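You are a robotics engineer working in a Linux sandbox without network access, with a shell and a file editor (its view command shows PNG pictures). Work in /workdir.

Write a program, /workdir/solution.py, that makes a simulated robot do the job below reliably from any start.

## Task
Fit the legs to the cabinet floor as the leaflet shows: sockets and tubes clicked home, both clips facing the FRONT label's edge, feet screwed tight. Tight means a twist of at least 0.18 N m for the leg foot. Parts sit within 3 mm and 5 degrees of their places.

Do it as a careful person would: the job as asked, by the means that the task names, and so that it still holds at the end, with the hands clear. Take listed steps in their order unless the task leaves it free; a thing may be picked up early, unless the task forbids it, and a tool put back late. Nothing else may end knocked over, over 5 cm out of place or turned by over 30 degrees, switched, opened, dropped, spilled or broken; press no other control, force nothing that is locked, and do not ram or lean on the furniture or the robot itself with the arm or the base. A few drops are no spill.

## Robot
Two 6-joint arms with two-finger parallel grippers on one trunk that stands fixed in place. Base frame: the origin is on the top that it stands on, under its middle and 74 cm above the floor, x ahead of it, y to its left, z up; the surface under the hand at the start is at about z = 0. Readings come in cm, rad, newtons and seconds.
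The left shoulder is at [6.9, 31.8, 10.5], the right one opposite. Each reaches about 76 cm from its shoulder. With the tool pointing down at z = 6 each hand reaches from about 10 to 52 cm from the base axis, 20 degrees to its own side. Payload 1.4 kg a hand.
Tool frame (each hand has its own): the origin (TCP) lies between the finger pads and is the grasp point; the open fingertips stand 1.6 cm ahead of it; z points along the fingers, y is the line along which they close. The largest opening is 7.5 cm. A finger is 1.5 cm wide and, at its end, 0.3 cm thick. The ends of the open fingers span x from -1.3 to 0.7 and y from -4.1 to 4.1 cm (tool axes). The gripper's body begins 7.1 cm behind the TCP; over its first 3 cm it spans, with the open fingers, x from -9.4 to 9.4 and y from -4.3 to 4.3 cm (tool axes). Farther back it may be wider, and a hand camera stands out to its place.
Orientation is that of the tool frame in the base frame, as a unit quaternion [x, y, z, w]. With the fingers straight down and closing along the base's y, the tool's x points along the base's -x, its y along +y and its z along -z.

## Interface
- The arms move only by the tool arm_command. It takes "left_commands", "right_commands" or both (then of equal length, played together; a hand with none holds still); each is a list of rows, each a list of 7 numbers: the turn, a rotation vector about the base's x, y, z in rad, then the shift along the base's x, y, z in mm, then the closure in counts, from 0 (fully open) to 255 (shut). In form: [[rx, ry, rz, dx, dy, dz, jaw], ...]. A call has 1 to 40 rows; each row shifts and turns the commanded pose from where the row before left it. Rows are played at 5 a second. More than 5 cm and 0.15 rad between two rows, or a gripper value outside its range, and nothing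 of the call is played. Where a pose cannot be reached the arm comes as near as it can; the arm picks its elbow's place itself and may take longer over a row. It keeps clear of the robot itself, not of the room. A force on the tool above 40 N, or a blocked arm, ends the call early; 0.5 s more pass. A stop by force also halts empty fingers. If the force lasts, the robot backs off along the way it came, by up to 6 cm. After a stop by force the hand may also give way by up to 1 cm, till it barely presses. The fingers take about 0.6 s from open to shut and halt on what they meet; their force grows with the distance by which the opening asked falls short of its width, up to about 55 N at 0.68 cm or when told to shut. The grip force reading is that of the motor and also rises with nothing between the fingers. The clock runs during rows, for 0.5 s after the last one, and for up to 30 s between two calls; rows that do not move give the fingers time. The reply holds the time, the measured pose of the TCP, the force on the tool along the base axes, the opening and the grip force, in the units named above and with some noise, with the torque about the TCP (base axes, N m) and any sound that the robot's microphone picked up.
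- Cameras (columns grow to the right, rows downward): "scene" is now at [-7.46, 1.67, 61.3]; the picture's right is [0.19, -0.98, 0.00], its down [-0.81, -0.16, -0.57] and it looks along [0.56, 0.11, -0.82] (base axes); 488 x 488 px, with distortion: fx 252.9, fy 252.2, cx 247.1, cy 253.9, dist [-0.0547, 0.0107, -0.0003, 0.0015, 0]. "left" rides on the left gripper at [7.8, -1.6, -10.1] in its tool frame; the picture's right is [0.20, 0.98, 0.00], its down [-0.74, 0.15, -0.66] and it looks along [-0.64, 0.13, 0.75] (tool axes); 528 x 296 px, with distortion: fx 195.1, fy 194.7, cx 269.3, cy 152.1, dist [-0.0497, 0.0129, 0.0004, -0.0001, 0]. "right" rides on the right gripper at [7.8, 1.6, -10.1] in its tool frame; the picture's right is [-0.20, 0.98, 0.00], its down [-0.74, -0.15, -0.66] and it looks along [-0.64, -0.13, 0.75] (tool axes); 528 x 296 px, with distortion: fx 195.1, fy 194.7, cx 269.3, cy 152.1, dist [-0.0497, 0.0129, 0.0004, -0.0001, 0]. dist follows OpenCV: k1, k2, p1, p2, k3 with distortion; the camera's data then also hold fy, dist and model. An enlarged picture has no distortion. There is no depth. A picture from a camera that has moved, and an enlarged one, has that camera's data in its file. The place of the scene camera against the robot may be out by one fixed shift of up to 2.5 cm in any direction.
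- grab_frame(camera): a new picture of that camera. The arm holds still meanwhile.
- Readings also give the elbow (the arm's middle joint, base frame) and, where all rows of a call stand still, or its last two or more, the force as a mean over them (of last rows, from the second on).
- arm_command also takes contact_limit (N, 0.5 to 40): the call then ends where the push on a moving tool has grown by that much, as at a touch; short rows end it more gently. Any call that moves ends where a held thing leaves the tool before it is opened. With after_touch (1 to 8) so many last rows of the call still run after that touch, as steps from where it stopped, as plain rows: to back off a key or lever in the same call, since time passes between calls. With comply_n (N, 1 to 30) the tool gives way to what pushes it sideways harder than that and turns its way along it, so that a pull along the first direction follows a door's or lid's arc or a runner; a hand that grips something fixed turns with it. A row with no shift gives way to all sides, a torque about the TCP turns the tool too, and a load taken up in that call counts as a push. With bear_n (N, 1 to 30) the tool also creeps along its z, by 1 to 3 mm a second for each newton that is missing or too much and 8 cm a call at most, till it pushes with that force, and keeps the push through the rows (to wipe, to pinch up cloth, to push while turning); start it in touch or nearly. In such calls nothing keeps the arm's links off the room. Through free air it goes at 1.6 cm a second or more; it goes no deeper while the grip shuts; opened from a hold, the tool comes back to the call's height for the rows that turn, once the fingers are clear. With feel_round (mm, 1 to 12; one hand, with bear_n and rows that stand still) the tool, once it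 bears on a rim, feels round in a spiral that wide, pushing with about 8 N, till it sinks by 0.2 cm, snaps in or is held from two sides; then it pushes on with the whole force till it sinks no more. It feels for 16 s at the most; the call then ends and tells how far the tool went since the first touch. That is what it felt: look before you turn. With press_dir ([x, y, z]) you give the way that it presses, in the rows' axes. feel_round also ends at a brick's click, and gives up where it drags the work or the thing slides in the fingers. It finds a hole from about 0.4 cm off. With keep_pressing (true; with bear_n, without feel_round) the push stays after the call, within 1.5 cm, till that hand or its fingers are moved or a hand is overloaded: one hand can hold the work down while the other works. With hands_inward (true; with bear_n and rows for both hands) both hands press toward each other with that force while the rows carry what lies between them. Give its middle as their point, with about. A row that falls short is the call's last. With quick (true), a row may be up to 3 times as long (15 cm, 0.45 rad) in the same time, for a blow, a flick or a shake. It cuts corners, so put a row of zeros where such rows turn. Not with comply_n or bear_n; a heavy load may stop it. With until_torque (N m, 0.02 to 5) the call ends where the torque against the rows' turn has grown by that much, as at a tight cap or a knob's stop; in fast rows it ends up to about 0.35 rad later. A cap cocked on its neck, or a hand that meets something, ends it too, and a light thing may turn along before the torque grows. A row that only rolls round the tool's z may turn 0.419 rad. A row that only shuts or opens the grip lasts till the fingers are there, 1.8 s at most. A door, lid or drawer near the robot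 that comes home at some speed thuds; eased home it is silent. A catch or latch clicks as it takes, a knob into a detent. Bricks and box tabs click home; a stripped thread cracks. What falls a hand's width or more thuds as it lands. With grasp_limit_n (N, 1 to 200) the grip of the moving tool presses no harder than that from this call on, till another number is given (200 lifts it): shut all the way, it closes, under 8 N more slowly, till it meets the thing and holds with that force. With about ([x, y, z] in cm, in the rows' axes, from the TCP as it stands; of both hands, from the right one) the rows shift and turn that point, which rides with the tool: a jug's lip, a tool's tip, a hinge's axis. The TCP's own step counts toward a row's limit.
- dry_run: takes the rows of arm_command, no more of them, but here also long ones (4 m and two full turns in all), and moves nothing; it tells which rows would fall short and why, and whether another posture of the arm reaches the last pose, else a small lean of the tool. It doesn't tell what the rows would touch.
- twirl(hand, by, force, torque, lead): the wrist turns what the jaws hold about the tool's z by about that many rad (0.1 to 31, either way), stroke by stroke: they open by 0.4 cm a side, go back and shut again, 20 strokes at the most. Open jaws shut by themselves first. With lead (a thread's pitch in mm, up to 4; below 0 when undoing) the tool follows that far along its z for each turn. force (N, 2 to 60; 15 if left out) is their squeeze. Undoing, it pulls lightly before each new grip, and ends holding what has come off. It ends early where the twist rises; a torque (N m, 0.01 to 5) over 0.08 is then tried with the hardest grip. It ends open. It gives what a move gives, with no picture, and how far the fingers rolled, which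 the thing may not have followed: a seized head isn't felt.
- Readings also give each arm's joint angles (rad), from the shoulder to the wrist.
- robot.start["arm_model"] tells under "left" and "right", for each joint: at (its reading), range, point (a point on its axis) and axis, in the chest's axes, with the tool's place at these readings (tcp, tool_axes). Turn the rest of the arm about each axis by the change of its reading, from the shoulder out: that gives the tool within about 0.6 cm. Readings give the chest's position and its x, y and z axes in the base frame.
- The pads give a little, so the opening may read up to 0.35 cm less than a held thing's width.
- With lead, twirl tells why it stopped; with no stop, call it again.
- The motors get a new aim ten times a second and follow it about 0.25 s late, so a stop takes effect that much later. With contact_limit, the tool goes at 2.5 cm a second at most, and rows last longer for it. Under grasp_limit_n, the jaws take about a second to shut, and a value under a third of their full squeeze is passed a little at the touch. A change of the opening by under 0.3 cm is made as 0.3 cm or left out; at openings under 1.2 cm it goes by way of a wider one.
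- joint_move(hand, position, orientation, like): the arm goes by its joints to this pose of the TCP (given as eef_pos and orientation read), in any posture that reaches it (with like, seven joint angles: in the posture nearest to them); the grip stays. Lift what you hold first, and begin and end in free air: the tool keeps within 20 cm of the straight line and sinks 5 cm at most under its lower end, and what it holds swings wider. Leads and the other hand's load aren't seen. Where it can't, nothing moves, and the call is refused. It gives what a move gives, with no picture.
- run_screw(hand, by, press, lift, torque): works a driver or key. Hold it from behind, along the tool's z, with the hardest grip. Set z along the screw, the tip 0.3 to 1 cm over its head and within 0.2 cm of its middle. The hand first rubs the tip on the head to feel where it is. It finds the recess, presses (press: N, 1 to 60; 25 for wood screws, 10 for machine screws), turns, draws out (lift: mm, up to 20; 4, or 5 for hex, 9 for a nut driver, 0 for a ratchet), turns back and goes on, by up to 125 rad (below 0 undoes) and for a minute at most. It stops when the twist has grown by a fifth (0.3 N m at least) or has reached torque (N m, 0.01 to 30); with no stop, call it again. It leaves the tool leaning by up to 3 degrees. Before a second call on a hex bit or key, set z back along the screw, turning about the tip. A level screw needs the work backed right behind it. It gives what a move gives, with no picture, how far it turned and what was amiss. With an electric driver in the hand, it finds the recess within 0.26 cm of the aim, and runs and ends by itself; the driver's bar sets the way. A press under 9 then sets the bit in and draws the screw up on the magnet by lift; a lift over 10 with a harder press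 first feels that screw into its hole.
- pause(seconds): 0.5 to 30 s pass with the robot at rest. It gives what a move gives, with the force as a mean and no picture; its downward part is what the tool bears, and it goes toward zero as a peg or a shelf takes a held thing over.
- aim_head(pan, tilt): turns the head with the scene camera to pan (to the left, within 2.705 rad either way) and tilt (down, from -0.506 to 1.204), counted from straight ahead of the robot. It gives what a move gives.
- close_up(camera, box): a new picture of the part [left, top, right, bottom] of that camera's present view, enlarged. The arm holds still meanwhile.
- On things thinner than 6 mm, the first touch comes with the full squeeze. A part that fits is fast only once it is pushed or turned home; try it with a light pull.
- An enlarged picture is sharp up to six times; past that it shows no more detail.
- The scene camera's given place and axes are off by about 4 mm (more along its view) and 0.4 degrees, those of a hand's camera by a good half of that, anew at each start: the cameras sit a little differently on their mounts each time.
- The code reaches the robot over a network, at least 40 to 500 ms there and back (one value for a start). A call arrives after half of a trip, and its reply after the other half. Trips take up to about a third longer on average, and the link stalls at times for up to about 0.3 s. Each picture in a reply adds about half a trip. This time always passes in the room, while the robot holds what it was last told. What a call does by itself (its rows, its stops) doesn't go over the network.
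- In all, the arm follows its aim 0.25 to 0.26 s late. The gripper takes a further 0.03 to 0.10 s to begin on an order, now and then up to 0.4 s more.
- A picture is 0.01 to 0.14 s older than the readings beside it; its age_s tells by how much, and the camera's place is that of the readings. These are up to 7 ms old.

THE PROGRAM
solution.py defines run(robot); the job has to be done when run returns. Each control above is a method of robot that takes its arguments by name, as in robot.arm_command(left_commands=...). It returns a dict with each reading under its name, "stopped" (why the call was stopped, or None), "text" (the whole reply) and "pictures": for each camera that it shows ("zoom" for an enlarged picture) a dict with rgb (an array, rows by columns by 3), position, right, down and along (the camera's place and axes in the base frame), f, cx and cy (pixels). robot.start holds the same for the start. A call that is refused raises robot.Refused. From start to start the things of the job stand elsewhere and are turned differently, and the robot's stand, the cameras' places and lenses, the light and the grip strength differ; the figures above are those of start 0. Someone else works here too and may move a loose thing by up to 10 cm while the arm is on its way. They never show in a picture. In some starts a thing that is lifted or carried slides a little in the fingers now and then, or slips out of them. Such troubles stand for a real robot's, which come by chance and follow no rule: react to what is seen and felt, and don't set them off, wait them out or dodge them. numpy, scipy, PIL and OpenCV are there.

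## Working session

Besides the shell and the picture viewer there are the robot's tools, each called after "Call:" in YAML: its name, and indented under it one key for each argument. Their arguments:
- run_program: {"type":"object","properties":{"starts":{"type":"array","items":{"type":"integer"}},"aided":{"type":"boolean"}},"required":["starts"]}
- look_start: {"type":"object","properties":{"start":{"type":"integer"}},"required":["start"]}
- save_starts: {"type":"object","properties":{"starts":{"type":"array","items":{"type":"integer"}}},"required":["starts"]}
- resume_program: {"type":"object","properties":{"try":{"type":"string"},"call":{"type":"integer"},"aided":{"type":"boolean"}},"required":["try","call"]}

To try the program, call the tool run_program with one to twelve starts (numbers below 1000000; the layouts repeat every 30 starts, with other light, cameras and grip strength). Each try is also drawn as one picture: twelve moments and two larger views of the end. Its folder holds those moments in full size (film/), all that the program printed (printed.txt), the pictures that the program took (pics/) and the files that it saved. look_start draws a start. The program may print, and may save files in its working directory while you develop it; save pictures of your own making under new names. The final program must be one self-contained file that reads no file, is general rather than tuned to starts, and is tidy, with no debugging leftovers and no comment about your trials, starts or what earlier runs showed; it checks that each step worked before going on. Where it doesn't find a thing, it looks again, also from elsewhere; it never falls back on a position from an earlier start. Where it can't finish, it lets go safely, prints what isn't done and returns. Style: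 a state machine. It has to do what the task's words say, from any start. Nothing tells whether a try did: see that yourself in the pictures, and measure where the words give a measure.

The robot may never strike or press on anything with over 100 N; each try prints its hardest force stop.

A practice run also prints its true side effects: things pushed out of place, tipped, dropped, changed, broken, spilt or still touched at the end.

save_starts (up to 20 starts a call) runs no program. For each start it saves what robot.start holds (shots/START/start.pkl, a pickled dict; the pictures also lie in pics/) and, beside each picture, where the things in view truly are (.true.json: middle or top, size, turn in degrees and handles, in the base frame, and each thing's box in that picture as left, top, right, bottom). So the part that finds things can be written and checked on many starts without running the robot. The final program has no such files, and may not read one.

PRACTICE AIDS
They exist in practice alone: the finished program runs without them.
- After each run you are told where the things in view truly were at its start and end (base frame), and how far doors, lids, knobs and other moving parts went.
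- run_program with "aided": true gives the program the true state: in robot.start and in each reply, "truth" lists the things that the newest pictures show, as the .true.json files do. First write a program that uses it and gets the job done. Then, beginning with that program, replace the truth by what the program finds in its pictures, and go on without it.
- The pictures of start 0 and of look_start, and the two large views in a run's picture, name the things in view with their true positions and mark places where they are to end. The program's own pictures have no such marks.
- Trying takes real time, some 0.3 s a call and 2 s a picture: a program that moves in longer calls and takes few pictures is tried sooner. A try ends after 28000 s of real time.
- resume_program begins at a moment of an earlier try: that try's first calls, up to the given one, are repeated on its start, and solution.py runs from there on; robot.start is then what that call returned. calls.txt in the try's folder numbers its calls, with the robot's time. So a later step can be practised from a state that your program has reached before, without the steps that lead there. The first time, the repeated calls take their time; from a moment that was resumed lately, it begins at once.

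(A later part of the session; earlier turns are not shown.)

```bash
cd /workdir && cat src/i_plan.py
```

```text
# ---------------------------------------------------------------- planning

POINTING_DOWN = np.diag([-1.0, 1, -1])
HOVER = 5.0
SPINS = np.radians(np.arange(0, 360, 15))
LEANS = np.radians([*range(-165, -50, 15), -52, -44, -36, -28, -20, -10, 0, 10, 20, 28, 36, 44, 52, *range(60, 181, 15)])
REGRIP_COST, SET_DOWN_COST, NO_WAY = 1.8, 3.0, 1e3


def tool_turn(heading, lean, roll=0.0):
    """The tool pointing down, but leaning toward a heading."""
    return turn_about(UP, heading) @ turn_about(LEFT, -np.asarray(lean)) @ turn_about(UP, roll) @ POINTING_DOWN


def finger_points():
    """Points on the outside of one finger, each with the room that it needs."""
    points = []
    for z in (1.55, 0.5, -0.7, -2.0, -3.3, -4.6, -6.0):
        back, thickness = max(-5.5, 0.85 * z - 1.85), min(2.7, 0.95 - 0.38 * z)
        for x in np.linspace(back, min(0.75, 2.1 - z), 2 + int(-back / 1.7)):
            points += [(x, y, z, 0.45 - 0.08 * z) for y in (0, thickness)]
    return np.array(points)


FINGER_POINTS = finger_points()
BODY_POINTS = np.vstack([grid(np.linspace(-9.4, 1, 5), np.linspace(-4.4, 4.4, 4), [-7.1], [1.1]),
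                         grid([-9.4, -4.4, 1], [-4.4, 0, 4.4], [-10.1], [1.2]), grid([-4.4], [0], [-13, -17], [5.8]),
                         grid([1.5, 4.5], [0], [-12.0], [2.4]), grid([8.2], [-1.4, 1.4], [-10.5], [2.8])])


def opening_for(width, cramped=False):
    return np.minimum(FULL_OPENING, width + (1.4 if cramped else 2.5))


def hand_points(openings):
    """For each opening, the points of the hand in the tool's frame, each with the room that it needs."""
    finger = FINGER_POINTS + np.multiply.outer(np.asarray(openings) / 2, [0, 1, 0, 0])[:, None]
    return np.concatenate([finger, finger * [1, -1, 1, 1], np.tile(BODY_POINTS, (len(finger), 1, 1))], 1)


class Take(NamedTuple):
    """How an arm takes a part: the tool's pose in the part's frame, the width held, and the opening to come with."""
    arm: Arm
    tool: Pose
    width: float
    opening: float


class Grasps:
    """All ways to hold a kind of part: the tool's poses in the part's frame.
    Grasps of one family differ only by the part's symmetry."""

    def __init__(self, kind):
        rows = np.array([(spin, lean, *grip, number * len(LEANS) + index) for number, grip in enumerate(kind.grips)
                         for index, lean in enumerate(LEANS) for spin in ([np.pi / 2, -np.pi / 2] if grip.aside else SPINS)])
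        spin, lean, height, width, cost, aside, ahead, family = rows.T
        tools = Pose(tool_turn(spin, lean), np.c_[aside, 0 * aside, height]) @ Pose(None, -np.outer(ahead, UP))
        free = np.ones(len(rows), bool)
        for spare in (0.5, 1.2, 2.5):
            points = hand_points(width + spare)
            gaps = kind.shape.gap(tools(points[..., :3]).reshape(-1, 3)).reshape(len(rows), -1)
            free &= (gaps - np.minimum(points[..., 3] - 0.3, np.where(points[..., 2] > -7.05, 0.15, 1))).min(1) > 0
        self.tools, self.widths = tools[free], width[free]
        self.costs = (cost + 0.4 * np.sin(lean / 2) ** 2)[free]
        self.families = np.unique(family[free], return_inverse=True)[1] if kind.round else np.arange(free.sum())

    def take(self, arm, number, cramped=False):
        return Take(arm, self.tools[number], self.widths[number], opening_for(self.widths[number], cramped))

    def by_family(self, costs):
        best = np.full(self.families.max() + 1, NO_WAY)
        np.minimum.at(best, self.families, costs)
        return best


grasps_of = cache(Grasps)


class Surroundings:
    """What one arm has to keep clear of. A margin below 0 lets it work in cramped places."""

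    def __init__(self, arm, bodies, floor=0.0, margin=0.0):
        self.arm, self.bodies, self.floor, self.margin = arm, list(bodies), floor, margin

    def gaps(self, points, needs):
        """The room that is left round each point, up to a few cm."""
        gaps = np.minimum(points[:, 2] - self.floor + 0.2, WORK_AREA[1, 0] - points[:, 0]) - needs
        low, high = points.min(0), points.max(0)
        for body in self.bodies:
            middle, reach = body.middle, body.shape.radius + 3 + max(0, self.margin)
            if np.linalg.norm(middle - np.clip(middle, low, high)) < reach + 6:
                away = points - middle
                near = np.nonzero(np.einsum("ni,ni->n", away, away) < (reach + needs) ** 2)[0]
                margin = -0.2 if body.shape in (BOARD, HOLDER) else self.margin
                kept = np.maximum(needs[near] + margin, -0.3 if body.shape is LEAFLET else 0.1)
                gaps[near] = np.minimum(gaps[near], body.gap(points[near]) - kept)
        return gaps

    def clearance(self, q, openings, load=None):
        """The least room that is left round the arm, for each set of joint angles."""
        joints, _, tools = self.arm.kin.chain(q)
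        base, shoulder, elbow, knuckle, wrist = (joints[:, k, None] for k in range(5))
        hand = hand_points(np.broadcast_to(openings, len(q)))
        if load is not None:
            hand = np.concatenate([hand, np.tile(load, (len(q), 1, 1))], 1)
        points, needs = tools(hand[..., :3]), hand[..., 3]
        root, upper = base * [1, 1, 0], unit(elbow - shoulder)
        along = np.clip(((points - shoulder) * upper).sum(-1, keepdims=True), 0, UPPER_ARM)
        own = np.minimum(np.linalg.norm(points - shoulder - along * upper, axis=-1) - 4.6,
                         np.linalg.norm(points - root - UP * np.clip(points[..., 2:], 0, 11), axis=-1) - 5.2) - needs
        shares = np.linspace(0, 1, 5)[:, None]
        links = np.concatenate([shoulder + shares[2:] * (elbow - shoulder), elbow + shares[1:] * (knuckle - elbow), wrist], 1)
        points, needs = np.concatenate([points, links], 1), np.c_[needs, np.full(links.shape[:2], 6.0)]
        gaps = self.gaps(points.reshape(-1, 3), needs.ravel()).reshape(needs.shape)
        reach_out = ((wrist - base)[:, 0, :2] * np.c_[np.cos(q[:, 0]), np.sin(q[:, 0])]).sum(1)
        return np.minimum(np.minimum(gaps.min(1), own.min(1) + 0.5), reach_out - 6.5)

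    def visit_costs(self, tools, widths, rise=HOVER):
        """How awkward it is to come straight down to each of the tool poses and to leave again, with the fingers open."""
        costs = np.full(len(tools.p), NO_WAY)
        lean, slant = np.arccos(np.clip(-tools.axis[:, 2], -1, 1)), np.abs(tools.R[:, 2, 1])
        at = np.nonzero((lean < 0.95) & (slant < 0.3))[0]
        levels = [self.arm.solve(tools.R[at], tools.p[at] + UP * height) for height in (0, rise / 2, rise)]
        room = np.min([level[1] for level in levels], 0)
        keep = room > 0.03
        at, room, angles = at[keep], room[keep], [level[0][keep] for level in levels]
        widths, clear = np.broadcast_to(widths, len(costs))[at], np.full(len(at), 9.0)
        for q in angles:
            free = clear >= 0
            if free.any():
                clear[free] = np.minimum(clear[free], self.clearance(q[free], opening_for(widths[free], self.margin < 0)))
        cost = (0.9 * lean[at] ** 2 + 0.8 * np.maximum(0, 1 - room / 0.15) ** 2 + 0.9 * np.maximum(0, 1 - clear / 1.2) ** 2
                + 2 * slant[at] + 0.04 * angles[0][:, 5] ** 2)
        costs[at] = np.where(clear >= 0, cost, NO_WAY)
        return costs

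    def lifted(self, q, height):
        """Joint angles that hold the tool so much higher, leaning outward as far as that takes."""
        try:
            return self.arm.angles_for(self.arm.kin.forward(q).shifted(UP * height), 1.2) if height else q
        except Trouble:
            return q

    def route(self, goal, opening, load=None):
        """A quick way to the goal's joint angles that keeps well clear of everything."""
        start, heights = self.arm.angles, (0, 4, 9, 15)
        ups, downs = ([self.lifted(q, height) for height in heights] for q in (start, goal))
        tucked = [np.array([q[0], -0.1, 1.6, 1.3, 0, q[5]]) for q in (start, goal)]
        ways = [[start, up, down, goal] for up in ups for down in downs]
        ways += [[start, ups[k], *middle, downs[k], goal] for k in (0, 2) for middle in (tucked, tucked[:1], tucked[1:])]
        paths = [self.arm.rows_through(way) for way in ways]
        samples = [np.vstack([path, (path + np.vstack([start, path[:-1]])) / 2]) for path in paths]
        least = min(0, *self.clearance(np.array([start, goal]), opening, load)) - 0.25
        best, best_cost = None, np.inf
        for path, sample in sorted(zip(paths, samples), key=lambda pair: len(pair[0])):
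            if len(path) < best_cost:
                clear = self.clearance(sample, opening, load)
                cost = len(path) + 0.6 * (np.maximum(0, 2.5 - clear) ** 2).sum()
                if clear.min() > least and cost < best_cost:
                    best, best_cost = path, cost
        if best is None:
            raise Trouble(f"there is no free way for the {self.arm.side} arm")
        return best


def press_levers(arm, tools):
    """The longest lever, in cm, that a downward push of each tool pose has on the weak wrist joints."""
    joints, axes, _ = arm.kin.chain(arm.solve(tools.R, tools.p)[0])
    return np.abs(np.cross(axes, tools.p[..., None, :] - joints)[..., 3:, 2]).max(-1)


def can_press(arm, tools, spare=0.0):
    return (press_levers(arm, tools) < 10.5 + 25 * spare) & (-tools.axis[..., 2] > math.cos(0.53 + spare))


class Planner:
    """Chooses arms, grasps and places where a part can be set down and taken anew."""

    def __init__(self, world, arms):
        self.world, self.arms = world, arms

    def around(self, arm, without=None, extra=(), **options):
        other = next(other for other in self.arms.values() if other is not arm)
        parked = arm_base(other.kin) + arm_links(other.kin, other.rest_angles)
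        parked.append(Body(PARKED_HAND, other.kin.forward(other.rest_angles)))
        plate = arm_base(arm.kin)[0]
        return Surroundings(arm, [*self.world.bodies(without), *extra, *parked, plate, *POLE, HEAD], **options)

    def take_costs(self, arm, part, without=None, cramped=False):
        grasps, around = grasps_of(part.kind), self.around(arm, without or part, [part], margin=-1.2 * cramped)
        return around.visit_costs(part.pose @ grasps.tools, grasps.widths) + grasps.costs

    def seat_costs(self, arm, seat, tools, widths, without=None):
        """The cost of putting a part into its seat for each of the tool's poses in the part's frame."""
        kind, pose = seat.kind, self.world.board @ seat.pose
        tools = pose @ tools
        costs = self.around(arm, without).visit_costs(tools, widths, max(HOVER, kind.depth + 2))
        at = np.nonzero(costs < NO_WAY)[0]
        if kind in (SOCKET, TUBE) and len(at):
            costs[at] += np.where(can_press(arm, tools[at]), 0.008 * press_levers(arm, tools[at]) ** 2, REGRIP_COST)
        return costs

    def stands(self, part, posture):
        """Free places, in one posture, within reach of the arms."""
        kind, world = part.kind, self.world
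        others = [body for body in world.bodies(part) if body.shape is not BOARD] + POLE
        others += [body for arm in self.arms.values() for body in arm_base(arm.kin)]
        spots = grid(np.arange(12, 50, 6.0), np.arange(-48, 49, 6.0), [0.0])
        on_board = world.board.inv()(spots)[:, :2]
        inset = (np.array([13, 20]) - np.abs(on_board)).min(1)
        off_holes = np.linalg.norm(on_board[:, None] - HOLES[:, :2], axis=2).min(1)
        size = kind.shape.radius if kind.has_yaw(posture) else 3.0
        spots[:, 2] = BOARD_TOP * (inset > 0)
        free = ((inset > size + 1) & (off_holes > size + 3) | (inset < -size - 3)) & (np.abs(on_board[:, 1]) < 42)
        free &= np.linalg.norm(spots, axis=1) > 18
        free &= np.min([body.gap(spots + UP * height) for body in others for height in (0.5, 3)], 0) > size + 3
        yaws = np.arange(0, 6.2, np.pi / 6) if kind.has_yaw(posture) else [0.0]
        spots = spots[free][np.argsort(np.linalg.norm(spots[free] - [26, 0, 0], axis=1))]
        return [upright(spot, yaw) @ posture for spot in spots[:10 if len(yaws) > 1 else 30] for yaw in yaws]

    def family_costs(self, kind, costs_of):
        return np.concatenate([grasps_of(kind).by_family(costs_of(arm)) for arm in self.arms.values()])

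    def direct_costs(self, seat, without=None):
        grasps = grasps_of(seat.kind)
        return self.family_costs(seat.kind, lambda arm: self.seat_costs(arm, seat, grasps.tools, grasps.widths, without))

    def stand_values(self, part, seat, postures):
        """Stands for the part, the cost of each grasp family there, and the cost of all that is left to do from there."""
        stands = [pose for posture in postures for pose in self.stands(part, posture)]
        costs = np.array([self.family_costs(part.kind, lambda arm: self.take_costs(arm, Part(part.kind, pose), part))
                          for pose in stands]).reshape(len(stands), -1)
        onward = self.direct_costs(seat, part)
        for _ in range(3):
            values = SET_DOWN_COST + (costs + onward).min(1, initial=NO_WAY)
            onward = np.minimum(onward, (costs + values[:, None]).min(0, initial=NO_WAY))
        return stands, costs, values

    def choose_part(self, seat):
        """The part for this seat, so that as many parts as can be go straight into their seats."""
        kind = seat.kind
        parts = [part for part in self.world.parts if part.kind is kind]
        seats = [seat] + [s for s in self.world.seats if s.kind is kind and s.state == "empty" and s is not seat]
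        take = np.array([self.family_costs(kind, lambda arm: self.take_costs(arm, part)) for part in parts])
        put = np.array([self.direct_costs(s) for s in seats])
        costs = np.minimum((take[:, None] + put).min(2), SET_DOWN_COST + 2 + np.minimum(take.min(1), 2)[:, None])
        costs[:, 0] += take.min(1) * (take.min(1) >= NO_WAY) - 10
        rows, columns = linear_sum_assignment(costs)
        return parts[rows[columns == 0][0]] if 0 in columns else parts[0]

    def plan_pick(self, part, seat, cramped=False):
        """How to take the part for a seat, and where to set it down first, if that is needed."""
        grasps = grasps_of(part.kind)
        take = {arm: self.take_costs(arm, part, cramped=cramped) for arm in self.arms.values()}
        first = self.family_costs(part.kind, take.get)
        total, stand = first + self.direct_costs(seat, part), None
        for count in (1, 2):
            if first.min() < NO_WAY and total.min() > (SET_DOWN_COST + 1.5 + first.min() if count == 1 else NO_WAY):
                stands, costs, values = self.stand_values(part, seat, part.kind.postures[:count])
                by_way = first + costs + values[:, None]
                if by_way.min(initial=NO_WAY) < total.min():
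                    best = np.argmin(by_way.min(1))
                    total, stand = by_way[best], stands[best]
        if total.min() >= NO_WAY and not cramped:
            return self.plan_pick(part, seat, True)
        if total.min() >= NO_WAY:
            raise Trouble(f"no hand can bring the {part.kind.name} at {part.middle.round(1)} to its seat")
        number, family = divmod(np.argmin(total), len(total) // 2)
        arm = list(self.arms.values())[number]
        return grasps.take(arm, np.argmin(take[arm] + NO_WAY * (grasps.families != family)), cramped), stand

    def plan_put(self, arm, part, hold, width, seat=None, stand=None):
        """The best pose of the tool to put the held part into its seat or on the stand, or None."""
        tools = upright(np.zeros(3), SPINS if part.kind.round else np.zeros(1)) @ hold.inv()
        if seat:
            pose, costs = self.world.board @ seat.pose, self.seat_costs(arm, seat, tools, width)
        else:
            pose, costs = stand, self.around(arm).visit_costs(stand @ tools, width)
        tools = pose @ tools
        costs += 0.05 * np.abs(arm.solve(tools.R, tools.p)[0][:, 5] - arm.angles[5])
        return tools[np.argmin(costs)] if costs.min() < NO_WAY else None

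    def plan_set_down(self, arm, part, hold, width, seat):
        """The tool's pose and the stand, to set a held part down where the rest is easiest; or two Nones."""
        for count in (1, 2):
            stands, _, values = self.stand_values(part, seat, part.kind.postures[:count])
            for k in np.argsort(values):
                tool = self.plan_put(arm, part, hold, width, stand=stands[k]) if values[k] < NO_WAY else None
                if tool:
                    return tool, stands[k]
        return None, None

    def plan_regrip(self, seat, pose):
        """How to take a part anew where it sits, to push or turn it home."""
        grasps, options = grasps_of(seat.kind), []
        for arm in self.arms.values():
            costs = self.take_costs(arm, Part(seat.kind, pose), seat) + self.seat_costs(arm, seat, grasps.tools, grasps.widths, seat)
            if seat.kind is not CLIP:
                costs += NO_WAY * ~can_press(arm, pose @ grasps.tools)
            options.append((costs.min(), arm, np.argmin(costs)))
        cost, arm, number = min(options, key=lambda option: option[0])
        if cost >= NO_WAY:
            raise Trouble(f"no hand can get at {seat}")
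        return grasps.take(arm, number)

    def plan_strokes(self, seat):
        """The arm and the lean of its tool, and the headings between which it can turn a foot farthest."""
        grip, options, step = FOOT.grips[0], [], math.radians(6)
        headings, centre = np.arange(0, 6.2, step), (self.world.board @ seat.home)(UP * (grip.height + FOOT.loose / 2))
        for arm in self.arms.values():
            around = self.around(arm, seat)
            for lean in np.radians([0, 6, 12, 18, 24, 30]):
                tools = Pose(tool_turn(headings, lean), centre)
                free = (around.visit_costs(tools, grip.width, 1.0) < NO_WAY) & (arm.solve(tools.R, tools.p)[1] > 0.06)
                runs = [np.argmin(np.append(np.roll(free, -k), False)) for k in range(len(free))]
                sweep = min(max(runs) - 1, 42) * step
                options.append((sweep * (1 - lean), arm, lean, headings[np.argmax(runs)], sweep))
        _, arm, lean, first, sweep = max(options, key=lambda option: option[0])
        if sweep < 0.3:
            raise Trouble(f"no hand can turn {seat}")
        return arm, lean, first + sweep, first

    def calibration_tour(self, arm, around, count=6):
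        """Postures, as unlike as can be, in which the hand's camera sees most of the board."""
        q, cameras = outlooks(arm)
        seen = in_sight(cameras, self.world.board(grid([-11, -4, 4, 11], np.linspace(-18, 18, 6), [0])), 45).mean(1)
        q = q[seen > min(0.7, 0.8 * seen.max())]
        q = q[around.clearance(q, FULL_OPENING) > 0.5]
        if len(q) < count:
            raise Trouble(f"the {arm.side} hand cannot look at the cabinet floor")
        scaled, chosen = q * [2, 2, 2, 1, 1, 0.6], [np.argmin(np.abs(q - np.median(q, 0)).sum(1))]
        while len(chosen) < count:
            chosen.append(np.argmax(np.linalg.norm(scaled[:, None] - scaled[chosen], axis=2).min(1)))
        return q[chosen[:1] + sorted(chosen[1:], key=lambda k: q[k, 5])]

    def next_outlook(self, unseen, busy_arm):
        """The arm and the posture from which a hand's camera sees most of what has not been seen."""
        options = []
        for arm in self.arms.values():
            q, cameras = outlooks(arm)
            gains = in_sight(cameras, unseen.spots, 36) @ unseen.weights * (1.0 if arm is busy_arm else 0.8)
            best = np.argsort(-gains)[:150]
            for k in best[self.around(arm, floor=10.0).clearance(q[best], FULL_OPENING) > 0.5][:40]:
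                screens = arm_base(arm.kin) + arm_links(arm.kin, q[k])[:1]
                options.append((unseen.weights @ unseen.seen_from(cameras.p[k], screens, cameras[k]) * (1.0 if arm is busy_arm else 0.8), arm, q[k]))
        if not options:
            raise Trouble("no hand can look further")
        return max(options, key=lambda option: option[0])[1:]


class Unseen:
    """Spots on the table, each weighted by how likely it is that a part there has been overlooked."""

    def __init__(self, world):
        self.world = world
        spots = grid(np.arange(-2, 64, 4.0), world.board.p[1] + np.arange(-60, 56, 4.0), [3.0])
        self.spots = spots[Body(LEAFLET, world.leaflet).gap(spots) > 1]
        self.weights = np.ones(len(self.spots))

    def seen_from(self, eye, screens, camera=None):
        """Which spots, with the room for a part round them, are in full view."""
        around = (self.spots[:, None] + grid([-2, 2], [-2, 2], [0])).reshape(-1, 3)
        seen = unhidden(eye, around, self.world.bodies() + list(screens)).reshape(-1, 4).all(1)
        return seen & in_sight(camera, self.spots, 36) if camera else seen

    def strike(self, eye, screens, camera=None):
        self.weights[self.seen_from(eye, screens, camera)] *= 0.04
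        if camera:
            self.weights[in_sight(camera, self.spots, 36)] *= 0.6
        for body in screens + self.world.bodies():
            self.weights[body.gap(self.spots) < 0.5] = 0


def outlooks(arm):
    """Joint angles from which the hand's camera looks down on the table, and the camera's poses there."""
    heading, radius, height, lean, roll = grid(np.arange(-1.8, 1.81, 0.2), [15, 21, 27, 33, 39], [17, 23], [-0.3, 0, 0.3, 0.6],
                                               np.arange(-1.8, 1.81, 0.6)).T
    tools = Pose(tool_turn(heading, lean, roll), np.c_[radius * np.cos(heading), radius * np.sin(heading), height] + arm.kin.base * [1, 1, 0])
    q, room = arm.solve(tools.R, tools.p)
    return q[room > 0.12], tools[room > 0.12] @ arm.mount


def in_sight(cameras, points, farthest):
    """For each camera pose, which of the points lie well inside its picture and beside the fingers."""
    x, y, z = np.moveaxis(cameras.inv()(points), -1, 0)
    return (np.abs(x) < 1.1 * z) & (np.abs(y) < 0.65 * z) & ((y < 0.1 * z) | (np.abs(x) > 0.7 * z)) & (z < farthest)
```

```bash
cd /workdir && sed -n 1,270p src/k_job.py
```

```text
# ---------------------------------------------------------------- the job

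MOST_SETBACKS, MOST_STEPS, MOST_CARRIES = 25, 400, 4
PRESS_FORCES = (20, 28, 35, 41, 45)
THREAD_PITCH, TIGHT_TWIST = 0.3, 0.7
CLIP_TOLERANCE = math.radians(3)


class Job:
    """A state machine. Each state is a method that does one step, checks it, and returns the next state."""

    def __init__(self, robot):
        self.link, self.world = Link(robot), World()
        self.arms = {side: Arm(self.link, side) for side in HANDS}
        self.eyes = Eyes(self.link, self.arms, self.world)
        self.planner = Planner(self.world, self.arms)
        self.calibration = self.calibrated = self.wides = self.tiles = self.robot_in_survey = self.unseen = None
        self.arm = self.seat = self.part = self.take = self.stand = self.hold = self.origin = self.goal = None
        self.setbacks = self.searches = self.carries = 0

    def run(self, state):
        for _ in range(MOST_STEPS):
            try:
                state = state()
            except Trouble as trouble:
                print(f"Setback: {trouble}")
                self.setbacks += 1
                state = self.recover if self.setbacks < MOST_SETBACKS else self.give_up
            if state is None:
                return
        self.give_up()

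    # ---- moves that several states use

    def around(self, arm):
        if self.calibrated:
            return self.planner.around(arm)
        return self.planner.around(arm, floor=10.0, margin=3.0)

    def load(self):
        """Points on the held part, in the tool's frame, with the room that they need."""
        if self.hold is None:
            return None
        points = self.hold(self.part.shape.corners[::3])
        return np.c_[points, np.full(len(points), 0.5)]

    def park(self, arm):
        if not arm.is_near(arm.rest_angles) and not arm.is_near(STOWED_ANGLES):
            arm.follow(self.around(arm).route(arm.rest_angles, arm.width, self.load() if arm is self.arm else None))

    def stow(self, arm):
        """Folds an arm back, out of the head's sight."""
        if arm.is_near(STOWED_ANGLES):
            return
        if self.world.board:
            self.park(arm)
        else:
            arm.follow(arm.rows_through([arm.angles, Surroundings(arm, []).lifted(arm.angles, 10)]))
        arm.swing(RAISED_ANGLES, STOWED_ANGLES)

    def travel(self, arm, q, opening=None):
        for other in self.arms.values():
            if other is not arm:
                self.park(other)
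        self.arm = arm
        if arm.is_near(STOWED_ANGLES):
            arm.swing(RAISED_ANGLES)
        arm.follow(self.around(arm).route(q, opening or arm.width, self.load()), opening)

    def let_go(self, rise=HOVER):
        """Opens the hand and draws it straight up."""
        arm = self.arm
        arm.set_opening(opening_for(arm.width), rows=3)
        self.hold = None
        arm.go_straight(arm.pose.shifted(UP * rise))

    def put_down(self, tool):
        """Lowers the held part, near this pose of the tool, till it bears on something, and lets go."""
        arm = self.arm
        arm.go_straight(tool.shifted(UP * 0.8), step=1.2)
        for height in np.arange(0.4, -1.3, -0.3):
            arm.step_to(tool.shifted(UP * height))
            if height < 0.2 and self.height_over(tool) > height + 0.25:
                break
        arm.exert(arm.angles, 0.0)
        self.let_go()

    def close_on(self, pose):
        """Comes down on the part at this pose and grips it."""
        arm, tool = self.arm, pose @ self.take.tool
        arm.go_straight(tool.shifted(UP * (HOVER - 0.8)), tool.shifted(UP * 0.6), step=1.6)
        arm.settle(tool.shifted(UP * 0.4), 0.35, tries=2)
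        if arm.settle(tool, 0.18, tries=3) > 0.6:
            raise Trouble(f"the {arm.side} hand did not get down to the {self.part.kind.name}")
        arm.grip(self.take.width)
        self.hold = self.take.tool.inv()

    def sight_site(self, point, without=None):
        """Where the hand sees the board against where it is thought to be; None if it has moved, and is known anew."""
        held = [Body(self.part.shape, self.arm.pose @ self.hold)] if self.hold else []
        site = self.eyes.site(self.arm, point, held, without)
        if site is None:
            raise Trouble(f"the {self.arm.side} hand does not see the board where it was")
        if np.linalg.norm(site(point) - point) < 1.8:
            return site
        seen = site @ self.world.board
        self.world.board = upright([*seen.p[:2], BOARD_TOP], seen.yaw)
        return None

    def tool_at(self, target):
        """The tool's pose that has the held part at the target; a round part is not turned about its axis."""
        part = self.arm.pose @ self.hold
        if self.part.kind.round:
            target = Pose(turn_between(part.axis, target.axis) @ part.R, target.p)
        return target @ self.hold.inv()

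    def height_over(self, tool):
        return (self.arm.pose.p - tool.p)[2]

    # ---- states: finding out where things are

    def find_board(self):
        wides = []
        for y in (self.world.board.p[1] if self.world.board else 0, 40, -40):
            wides.append(self.eyes.face(np.array([30, y, 0])))
            guess = guess_board(map_of(wides, BOARD_TOP))
            if guess:
                return guess
        raise Trouble("the cabinet floor is not in sight")

    def refit_board(self, guess):
        view = self.eyes.zoom("scene", guess.p, 25)
        screens = self.eyes.robot_bodies()
        fit = Fit([view], [body.moved(guess @ self.world.board.inv()) for body in self.world.assembly()], guess, flat_slack(2, 0.05), screens)
        if fit.search(25).match < 0.55:
            raise Trouble("the cabinet floor cannot be made out")
        self.world.board = fit.motion @ guess

    def survey(self):
        for arm in self.arms.values():
            self.stow(arm)
        guess = self.find_board()
        if self.calibrated:
            self.refit_board(guess)
        else:
            self.calibration = Calibration(self.eyes, guess)
            self.calibration.solve()
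            self.calibration.add("scene", self.eyes.wide["scene"])
            if not self.calibration.add("scene", self.eyes.zoom("scene", guess.p, 25)):
                raise Trouble("the cabinet floor cannot be made out")
        self.wides, self.tiles = [], []
        for y in guess.p[1] + np.array([42, 12, -18, -48]):
            self.wides.append(self.eyes.face(np.array([28, y, 0])))
            self.tiles += [(spot, self.eyes.zoom("scene", spot, 25)) for spot in grid([15, 48], [y], [2])]
        self.robot_in_survey = self.eyes.robot_bodies()
        return self.take_stock if self.calibrated else self.calibrate

    def locate_leaflet(self):
        """Finds the leaflet; where none is seen, the room behind the board is kept clear all the same."""
        board = self.world.board
        found = (find_leaflet(self.eyes.placed("scene", self.wides[k]), board) for k in (1, 2))
        self.world.leaflet = next(filter(None, found), upright([board.p[0] + 16, board.p[1], 0]))

    def calibrate(self):
        for view in self.wides:
            self.calibration.add("scene", view, self.robot_in_survey)
        self.world.board = self.calibration.board
        self.locate_leaflet()
        for arm in self.arms.values():
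            sightings = 0
            for q in self.planner.calibration_tour(arm, self.around(arm)):
                self.travel(arm, q, FULL_OPENING)
                sightings += self.calibration.add(arm.side, self.eyes.look(arm.side), [self.eyes.fingers(arm, 0.4)])
                self.world.board = self.calibration.board
            if sightings < 4:
                raise Trouble(f"the {arm.side} hand saw the cabinet floor only {sightings} times")
        self.calibrated = True
        return self.take_stock

    def take_stock(self):
        world, robot = self.world, self.robot_in_survey
        self.locate_leaflet()
        world.holder = find_holder([self.eyes.placed("scene", view) for view in self.wides])
        tiles = [(spot, self.eyes.placed("scene", view)) for spot, view in self.tiles]
        world.parts = find_parts(tiles, world, world.assembly() + world.furniture() + robot)
        self.unseen = Unseen(world)
        self.unseen.strike(self.wides[1].pose.p, robot)
        self.searches = 0
        return self.choose

    def search(self):
        """Looks with a hand's camera where missing parts may be."""
        self.searches += 1
        arm, q = self.planner.next_outlook(self.unseen, self.arm)
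        self.travel(arm, q, FULL_OPENING)
        camera = self.eyes.placed(arm.side, self.eyes.wide[arm.side]).pose
        kinds = [kind for kind in KINDS if self.world.missing(kind) > 0]
        found = self.eyes.parts(arm, kinds, camera.p + 32 * camera.axis)
        self.world.parts = merged(self.world, self.world.parts + found)
        self.unseen.strike(camera.p, self.eyes.robot_bodies(), camera)
        return self.choose

    def choose(self):
        world = self.world
        self.seat = seat = next((seat for seat in world.seats if seat.state != "fast"), None)
        if seat is None:
            return self.inspect
        if seat.state == "loose":
            return self.screw if seat.kind is FOOT else self.regrip
        at_hand = [part for part in world.parts if part.kind is seat.kind]
        if any(world.missing(kind) > 0 for kind in KINDS) and self.searches < (4 if at_hand else 14):
            return self.search
        if not at_hand:
            raise Trouble(f"no {seat.kind.name} is in sight")
        if self.part not in at_hand:
            self.part = self.planner.choose_part(seat)
        self.take, self.stand = self.planner.plan_pick(self.part, seat)
        return self.pick

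    # ---- states: handling a part

    def pick(self):
        arm, part, world = self.take.arm, self.part, self.world
        self.travel(arm, arm.angles_for((part.pose @ self.take.tool).shifted(UP * HOVER)), self.take.opening)
        seen, match = self.eyes.part(arm, part)
        if match < 0.62:
            for other in self.eyes.parts(arm, [part.kind], part.middle, without=part):
                pose, other_match = self.eyes.part(arm, other, without=part)
                if other_match > match + 0.04:
                    seen, match = pose, other_match
        if match < 0.45:
            world.parts.remove(part)
            raise Trouble(f"the {part.kind.name} is no longer at {part.middle.round(1)}")
        change = seen @ part.pose.inv()
        if np.linalg.norm(change(part.middle) - part.middle) > 1.6 or np.linalg.norm(rotvec(change.R)) > 0.25:
            part.pose = seen
            return self.choose
        self.close_on(seen)
        world.parts.remove(part)
        self.origin, self.carries = arm.pose, 0
        arm.go_straight(arm.pose.shifted(UP * HOVER))
        return self.carry

    def carry(self):
        """Takes the held part over its seat, or over a stand where it can be taken anew."""
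        arm, part, width = self.arm, self.part, self.take.width
        self.carries += 1
        if self.carries > MOST_CARRIES:
            return self.put_back
        tool = self.planner.plan_put(arm, part, self.hold, width, None if self.stand else self.seat, self.stand)
        if tool is None:
            tool, self.stand = self.planner.plan_set_down(arm, part, self.hold, width, self.seat)
        if tool is None:
            return self.put_back
        self.travel(arm, arm.angles_for(tool.shifted(UP * (3.0 if self.stand else part.kind.depth + 2))))
        return self.set_down if self.stand else self.align

    def hold_has_changed(self):
        """Measures the hold anew, and tells whether the part has slid so far that the plan for it is void."""
        if not self.arm.holds(self.take.width):
            raise Trouble(f"the {self.part.kind.name} has left the {self.arm.side} hand")
        before, self.hold = self.hold, self.eyes.held(self.arm, self.part.kind, self.hold)
        change = self.hold @ before.inv()
        return np.linalg.norm(change.p) > 1.2 or np.linalg.norm(rotvec(change.R)) > 0.15

    def set_down(self):
        arm, part = self.arm, self.part
        if self.hold_has_changed():
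            return self.carry
```

```bash
cd /workdir && sed -n 271,500p src/k_job.py; cat src/z_run.py; cat tools/mk.sh; ls tools; cat tools/dev*.py
```

```text
        site = self.eyes.site(arm, self.stand.p, [Body(part.shape, arm.pose @ self.hold)])
        usable = site and np.linalg.norm(site(self.stand.p) - self.stand.p) < 1.5
        tool = self.tool_at(site @ self.stand if usable else self.stand)
        self.put_down(tool)
        part.pose, self.stand = self.stand, None
        self.world.parts.append(part)
        return self.choose

    def put_back(self):
        """Lets a part that cannot be placed as it is held down where it came from."""
        lowest = (self.origin @ self.hold)(self.part.shape.corners)[:, 2].min()
        tool = self.origin.shifted(UP * (self.world.level(self.origin.p) - lowest))
        self.travel(self.arm, self.arm.angles_for(tool.shifted(UP * 3.0)))
        self.put_down(tool)
        return self.survey

    def align(self):
        """Brings the held part over its seat, by what the hand's camera sees of both."""
        arm, kind = self.arm, self.part.kind
        for _ in range(4):
            home = self.world.board @ self.seat.home
            site = None if self.hold_has_changed() else self.sight_site(home(UP * kind.depth))
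            if site is None:
                return self.carry
            self.goal = self.tool_at(site @ home)
            error = self.goal @ arm.pose.inv()
            near = np.linalg.norm((self.goal.p - arm.pose.p)[:2]) < 0.5 and np.linalg.norm(rotvec(error.R)) < 0.04
            arm.go_straight(self.goal.shifted(UP * (kind.depth + 0.9)), step=1.0)
            if near:
                return self.insert
        raise Trouble(f"the {kind.name} could not be brought over its seat")

    def enter(self, goal):
        """Lowers the held part in small steps, each mending the last one's error; tells whether it found the way in."""
        arm, kind = self.arm, self.part.kind
        way_in = min(1.0, kind.depth - kind.loose)
        inside = goal.shifted(UP * (kind.depth - way_in))
        arm.step_to(goal.shifted(UP * (kind.depth + 0.5)))
        for _ in range(4):
            arm.step_to(goal.shifted(UP * (kind.depth + 0.2)))
            if np.linalg.norm((arm.pose.p - goal.p)[:2]) < 0.13:
                break
        for share in (0.2, 0.6, 1.0):
            level = goal.shifted(UP * (kind.depth - share * way_in))
            arm.step_to(level)
            if self.height_over(level) > 0.3:
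                break
        if self.height_over(inside) > 0.45 * way_in:
            arm.bear([arm.angles_for(inside)] * 2, 4.0)
        return self.height_over(inside) <= 0.45 * way_in

    def slide_down(self):
        """Slides a part that has found the way in down to where it rests, wiggling it if it sticks."""
        arm, rest = self.arm, self.goal.shifted(UP * (self.part.kind.loose - 0.1))
        if self.height_over(rest) > 0.38:
            arm.bear(arm.straight_path(rest, step=0.7), 2.0)
        for radius, push in ((0.2, 5.0), (0.4, 8.0)):
            if self.height_over(rest) > 0.38:
                circle = [rest.shifted(radius * turn_about(UP, angle) @ AHEAD) for angle in np.arange(0, 7, 0.7)]
                arm.bear([arm.angles_for(pose) for pose in circle + [rest]], push)
        return self.height_over(rest) <= 0.38

    def insert(self):
        arm, seat, kind = self.arm, self.seat, self.part.kind
        self.link.sounds.clear()
        asides = [np.zeros(3)] + [0.33 * turn_about(UP, angle) @ AHEAD for angle in np.radians([0, 180, 60, 240, 120, 300])]
        self.goal = next(filter(self.enter, map(self.goal.shifted, asides)), None)
        if self.goal is None or not self.slide_down() or not arm.holds(self.take.width):
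            raise Trouble(f"{seat} did not go in")
        seat.state = "loose"
        if kind is CLIP:
            return self.set_clip
        if kind is not FOOT and can_press(arm, self.goal, spare=0.04):
            return self.press
        arm.exert(arm.angles, 0.0)
        self.let_go()
        return self.choose

    def regrip(self):
        """Takes a part anew where it sits, to push it home or to turn it."""
        seat = self.seat
        self.part = Part(seat.kind, self.world.board @ seat.pose)
        self.take = self.planner.plan_regrip(seat, self.part.pose)
        arm = self.take.arm
        self.travel(arm, arm.angles_for((self.part.pose @ self.take.tool).shifted(UP * HOVER)), self.take.opening)
        site = self.sight_site(self.part.middle, without=seat)
        if site is None:
            return self.regrip
        height, yaw, match = self.sight_seated(site)
        home = site @ self.world.board @ seat.home
        self.close_on(home @ upright(UP * height, yaw))
        self.goal = home @ self.take.tool
        self.link.sounds.clear()
        return self.set_clip if seat.kind is CLIP else self.press

    def sight_seated(self, site):
        seat, arm = self.seat, self.arm
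        middle = (site @ self.world.board @ seat.pose)(seat.kind.shape.middle)
        view = self.eyes.zoom(arm.side, middle, seat.kind.shape.radius + 1.5)
        height, yaw, match = self.eyes.seated(view, seat, site, [self.eyes.fingers(arm)])
        if match < 0.4:
            seat.state = "empty"
            raise Trouble(f"{seat} is not in its seat")
        return height, yaw, match

    def press(self):
        """Pushes a socket or a tube down, harder and harder, till it clicks."""
        arm, q = self.arm, self.arm.angles_for(self.goal)
        for force in PRESS_FORCES:
            if self.link.heard_snap() or arm.exert(q, force)["stopped"]:
                break
        arm.exert(q, 0.0)
        self.let_go()
        if not self.link.heard_snap():
            raise Trouble(f"{self.seat} did not click")
        self.seat.state = "fast"
        return self.choose

    def set_clip(self):
        """Seats the clip on the tube's collar, facing the front, and looks at it."""
        arm, seat = self.arm, self.seat
        arm.bear(arm.straight_path(self.goal), 6.0)
        arm.exert(arm.angles, 0.0)
        self.let_go(CLIP.depth + 1.5)
        site = self.sight_site((self.world.board @ seat.home).p, without=seat) or Pose()
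        height, seat.yaw, _ = self.sight_seated(site)
        if abs(seat.yaw) < CLIP_TOLERANCE and height < 0.2:
            seat.state = "fast"
        return self.choose

    def screw(self):
        """Turns a foot down, stroke by stroke, till it stops; tightens it, and looks whether it is down."""
        seat, grip = self.seat, FOOT.grips[0]
        arm, lean, first, last = self.planner.plan_strokes(seat)
        centre = (self.world.board @ seat.home)(UP * grip.height)
        above = self.around(arm).lifted(arm.angles_for(Pose(tool_turn(first, lean), centre + UP * FOOT.loose)), 4.0)
        self.travel(arm, above, FULL_OPENING)
        site = self.sight_site(centre, without=seat)
        if site is None:
            return self.screw
        height = self.sight_seated(site)[0]

        def stroke(start, end, sink):
            shares = eased(math.ceil(abs(end - start) / 0.135 + 2))
            tools = site @ Pose(tool_turn(start + shares * (end - start), lean), centre + np.outer(max(height, 0) - shares * sink, UP))
            return [arm.angles_for(tools[k]) for k in range(len(shares))]

        start = site @ Pose(tool_turn(first, lean), centre + UP * height)
        arm.go_straight(start.shifted(UP * 2.5), start)
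        sink, tight = THREAD_PITCH * (first - last) / (2 * np.pi), False
        while height > -0.4:
            arm.grip(grip.width, 18)
            if arm.bear(stroke(first, last, sink), 3.0, until_torque=0.25)["stopped"]:
                tight = self.tighten()
                break
            height -= sink
            arm.set_opening(7.0, rows=2)
            arm.follow(stroke(last, first, 0.0))
        arm.set_opening(FULL_OPENING, rows=2)
        arm.follow(arm.rows_through([arm.angles, self.around(arm).lifted(arm.angles, 4.0)], step=2.0))
        site = self.sight_site(centre, without=seat) or Pose()
        if not tight or self.sight_seated(site)[0] > 0.17:
            raise Trouble(f"{seat} is not tight yet")
        seat.state = "fast"
        return self.choose

    def tighten(self):
        """Twists the foot with the hardest grip, and tells whether it stood that without turning on."""
        arm = self.arm
        arm.grip(FOOT.grips[0].width)
        for _ in range(4):
            before = arm.pose
            arm.exert(arm.angles, 10.0, TIGHT_TWIST)
            if abs(rotvec(arm.pose.R @ before.R.T)[2]) < 0.02 and abs(arm.read("moment")[2]) > 0.6 * TIGHT_TWIST:
                return True
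        return False

    # ---- states: ending and mending

    def inspect(self):
        """With the hands clear, looks at each leg's foot and clip."""
        world = self.world
        for arm in self.arms.values():
            self.park(arm)
        self.refit_board(self.find_board())
        robot = self.eyes.robot_bodies()
        for leg, hole in enumerate(world.board(HOLES)):
            view = self.eyes.zoom("scene", hole + UP * 6, 8)
            site = Fit([view], world.assembly(), Pose(None, hole), LOCAL_SLACK, robot).search(15).motion
            for seat in world.seats:
                if seat.leg == leg and seat.kind in (CLIP, FOOT):
                    height, seat.yaw, match = self.eyes.seated(view, seat, site, robot)
                    if match > 0.45 and (height > 0.3 or abs(seat.yaw) > 1.5 * CLIP_TOLERANCE):
                        seat.state = "loose"
        if any(seat.state != "fast" for seat in world.seats):
            return self.choose
        print("Done: all four legs are fitted.")
        return None

    def recover(self):
        """Gets the hand clear after a setback. A part that is still held is carried on; else everything is looked at anew."""
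        arm = self.arm
        if arm is None:
            return self.survey
        if self.hold and arm.holds(self.take.width) and self.seat.state == "empty":
            arm.follow(arm.rows_through([arm.angles, self.around(arm).lifted(arm.angles, self.part.kind.depth + 2)], step=2.0))
            self.refit_board(self.find_board())
            return self.carry
        self.hold = None
        if not arm.is_near(STOWED_ANGLES):
            arm.set_opening(max(arm.width, opening_for(self.take.width) if self.take else 0), rows=2)
            arm.follow(arm.rows_through([arm.angles, self.around(arm).lifted(arm.angles, HOVER)], step=2.0))
        return self.survey

    def give_up(self):
        try:
            if self.hold and self.seat.state == "empty" and self.arm.holds(self.take.width):
                self.put_back()
            if self.arm and self.arm.jaw > 250:
                self.let_go()
            for arm in self.arms.values() if self.world.board else ():
                self.park(arm)
        except Trouble as trouble:
            print(f"The hands could not be cleared: {trouble}")
        print("Not done: " + ", ".join(str(seat) for seat in self.world.seats if seat.state != "fast") + ".")


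def run(robot):
    job = Job(robot)
    job.run(job.survey)
#!/bin/bash
# mk.sh ['python lines'] : dev build;  mk.sh final : clean build
cd /workdir
if [ "$1" = final ]; then cat src/[a-z]_*.py > solution.py; else (cat src/[a-y]_*.py tools/dev.py; echo "$1") > solution.py; fi
python3 -c "import ast;ast.parse(open('solution.py').read())"
_a.py
an1.py
an10.py
an11.py
an12.py
an2.py
an3.py
an4.py
an5.py
an6.py
an7.py
an8.py
an9.py
dev.py
exp_base.py
kin0.py
lib.py
mk.sh
reach.py
refine.py
show.py
sub.py
surv.py
tfind.py
tile.py
tplan.py
truth.py


# ================= development wrapper (not part of the final program)
import pickle, time, builtins, os, io, traceback
np.set_printoptions(precision=2, suppress=True, linewidth=200)
_logf = open('log.txt', 'w', buffering=1)
def print(*a, **k): builtins.print(*a, file=_logf, **k)
_G = globals(); _N = [0]; _J = [None]; _STATE = ['']
def _t(): return _J[0].link.readings['t'] if _J[0] else 0
def _names():
    d = {id(v): k for k, v in _G.items() if isinstance(v, (type, Kind, Shape)) and not k.startswith('_') and getattr(v, '__module__', None) == Pose.__module__}
    d.update({id(k.shape): n + '.shape' for n, k in _G.items() if isinstance(k, Kind) and not n.startswith('_')}); return d
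class _P(pickle.Pickler):
    def persistent_id(s, o): return 'robot' if o is s.robot else s.names.get(id(o))
class _U(pickle.Unpickler):
    def persistent_load(s, n): return s.robot if n == 'robot' else eval(n, _G)
def _dump(obj, name):
    with open(name, 'wb') as f:
        p = _P(f); p.robot = _J[0].link.robot; p.names = _names(); p.dispatch_table = {View: lambda v: (object.__new__, (View,), {k: x for k, x in v.__dict__.items() if k in ('rgb', 'size', 'told', 'pose', 'focal', 'centre', 'dist')})} if False else {}
        p.dump(obj)
View.__getstate__ = lambda v: {k: x for k, x in v.__dict__.items() if k in ('rgb', 'size', 'told', 'pose', 'focal', 'centre', 'dist')}
_T = []; _B = [None]
def _truth(job):
    for t in _T:
        if 'cabinet' in t['name']: _B[0] = upright([*t['centre'][:2], 2], math.radians(t['yaw'] + 90))
    if not _B[0] or not job.hold: return ''
    part = job.arm.pose @ job.hold; c = part(job.part.shape.middle)
    ts = [t for t in _T if job.part.kind.name in t['name']]
    if not ts: return ''
    t = min(ts, key=lambda t: np.linalg.norm(t['centre'] - c)); home = (_B[0] @ job.seat.home)(job.part.shape.middle)
    return 'true off %s thought %s yaw %s' % ((10 * (t['centre'] - home)).round(0), (10 * (c - (job.goal @ job.hold)(job.part.shape.middle))).round(1), t['yaw'])
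_call = Link.call
def _c(self, control, **kw):
    _N[0] += 1; r = _call(self, control, **kw)
    if r.get('truth') and control in ('grab_frame', 'close_up'): _T[:] = r['truth']
    if control not in ('grab_frame', 'close_up'):
        extra = [l for l in r['text'].split('\n') if l and not l.startswith(('left_', 'right_', 'chest', 'head pan', 't:', 'right joints', 'left joints', 'taken'))]
        if extra or r['stopped']: print('      ~', _N[0], r['t'], control, r['stopped'], ' | '.join(extra)[:260])
    return r
Link.call = _c
def _fs(f): return 'm%.2f n%d %s' % (f.match, f.count, (f.state * [10, 10, 10, 57.3, 57.3, 57.3]).round(1))
_FITS = []
_refine = Fit.refine
def _r(self, *a, **k):
    if self not in _FITS: _FITS.append(self)
    del _FITS[:-12]
    return _refine(self, *a, **k)
Fit.refine = _r
_K = [0]
def _shot(f, tag):
    _K[0] += 1; ims = []
    for v in f.views:
        im = (255 * (v.rgb[..., ::-1] / 255.) ** 0.7).astype(np.uint8); p, d = seen_edges(v, [b.moved(f.motion) for b in f.bodies], f.screens, 4)
        for u in np.round(v.project(p)).astype(int): im[u[1], u[0]] = (0, 0, 255)
        ims.append(im)
    if SAVE: _dump((f.views, [b.moved(f.motion) for b in f.bodies], f.screens), 'f%03d_%s.pkl' % (_K[0], tag))
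    cv2.imwrite('f%03d_%s.png' % (_K[0], tag), np.hstack(ims)); return 'f%03d' % _K[0]
def _wrap(cls, name):
    fn = getattr(cls, name)
    def w(self, *a, **k):
        _FITS.clear(); fits = _FITS
        try: return fn(self, *a, **k)
        finally:
            if fits:
                g = [f for f in fits if f.slack.max() < 1e-4]; fits = [f for f in fits if f not in g]
                f = max(fits, key=lambda f: f.match); print('    ', name, _fs(f), '(%d)' % len(fits), _shot(f, name), *['o%.2f/%d' % (x.match, x.count) for x in g])
    setattr(cls, name, w)
for _n in ('part', 'held', 'site', 'seated'): _wrap(Eyes, _n)
_wrap(Calibration, 'add')
def _after(cls, name, say):
    fn = getattr(cls, name)
    def w(self, *a, **k):
        r = fn(self, *a, **k); print('    ', name, say(self, r, *a)); return r
    setattr(cls, name, w)
def _ft(a): return 'F%s M%s w%s' % (a.read('ft_force'), a.read('moment'), a.width)
def _err(a, P): return np.r_[(a.pose.p - P.p) * 10, np.degrees(rotvec(a.pose.R @ P.R.T))].round(1)
_after(Arm, 'exert', lambda a, r, q, *x: '%s %s %s' % (x, _err(a, a.kin.forward(q)), _ft(a)))
_after(Arm, 'bear', lambda a, r, path, *x: '%s %s %s' % (x, _err(a, a.kin.forward(path[-1])), _ft(a)))
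_after(Arm, 'settle', lambda a, r, g, *x: _err(a, g))
_after(Job, 'enter', lambda j, r, g: '%s %s %s' % (r, _err(j.arm, g), _ft(j.arm)))
_follow = Arm.follow; _dragf = open('drag.txt', 'w', buffering=1)
def _f(a, path, opening=None):
    before = a.angles; _follow(a, path, opening); e = np.vstack([before, path])[-4:]
    builtins.print(int(a.side == 'left'), len(path), int(a.jaw > 250), *np.r_[a.angles, e[-1] - e[0], a.angles - before, a.aim - a.motor_angles, a.angles - path[-1]].round(4), file=_dragf)
Arm.follow = _f
_after(Arm, 'grip', lambda a, r, *x: _ft(a))
def _tilt(P): return round(math.degrees(math.acos(np.clip(-P.axis[2], -1, 1))))
def _state(name):
    fn = getattr(Job, name)
    def w(self):
        _J[0] = self; c0 = time.process_time()
        if name not in ('choose',): _dump((name, self), ('stock%04d.pkl' if name == 'take_stock' else 's%04d.pkl') % _N[0])
        info = ''
        if name == 'pick': info = '%s %s at %s tilt %d grasp %d w%.1f tool %d stand %s' % (self.take.arm.side, self.seat, self.part.middle.round(1), 180 - _tilt(self.part.pose), _tilt(self.take.tool), self.take.width, _tilt(self.part.pose @ self.take.tool), self.stand and self.stand.p)
        if name == 'insert': info = _truth(self)
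        if name in ('screw', 'regrip'): info = str(self.seat)
        if name != 'choose': print('[%d] t=%.0f %s %s' % (_N[0], _t(), name.upper(), info))
        r = fn(self)
        if name in ('take_stock', 'search'):
            w_ = self.world; print('     board', w_.board.p, round(w_.board.yaw, 3), 'leaflet', w_.leaflet.p, 'holder', w_.holder and w_.holder.p)
            print('     ', [(p.kind.name, *p.middle[:2].round(1).tolist(), 180 - _tilt(p.pose), round(float(p.score), 2)) for p in w_.parts], 'cpu %.1f' % (time.process_time() - c0))
        if name == 'take_stock': self.wides = self.tiles = None
        if name == 'calibrate':
            for a in self.arms.values(): print('     ', a.side, np.degrees(a.offsets), a.mount_error.p)
            print('      head', self.eyes.head_shift, 'rms', np.sqrt(np.mean(self.calibration.residuals(self.calibration.state)[39:] ** 2)).round(2))
        if STOP and STOP(self, name): return None
        return r
    w.__name__ = name; setattr(Job, name, w)
for _n in 'survey calibrate take_stock search choose pick carry set_down put_back align insert regrip press set_clip screw inspect recover give_up'.split(): _state(_n)
RESUME = STOP = AS = SAVE = None
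def run(robot):
    try:
        if RESUME:
            u = _U(open('/workdir/runs/' + RESUME, 'rb')); u.robot = robot; name, job = u.load(); _J[0] = job; _N[0] = int(RESUME[-8:-4])
            job.link.readings.update(robot.start); job.__dict__ = {'origin': None, 'carries': 0, **job.__dict__}; job.run(getattr(job, AS or name))
        else:
            job = Job(robot); job.run(job.survey)
        print('END t=%.0f setbacks %d cpu %.0f' % (_t(), job.setbacks, time.process_time()))
        builtins.print('t=%.0f setbacks %d fast %d' % (_t(), job.setbacks, sum(s.state == 'fast' for s in job.world.seats)))
    except Exception:
        print(traceback.format_exc()); builtins.print(traceback.format_exc()[-400:])
```

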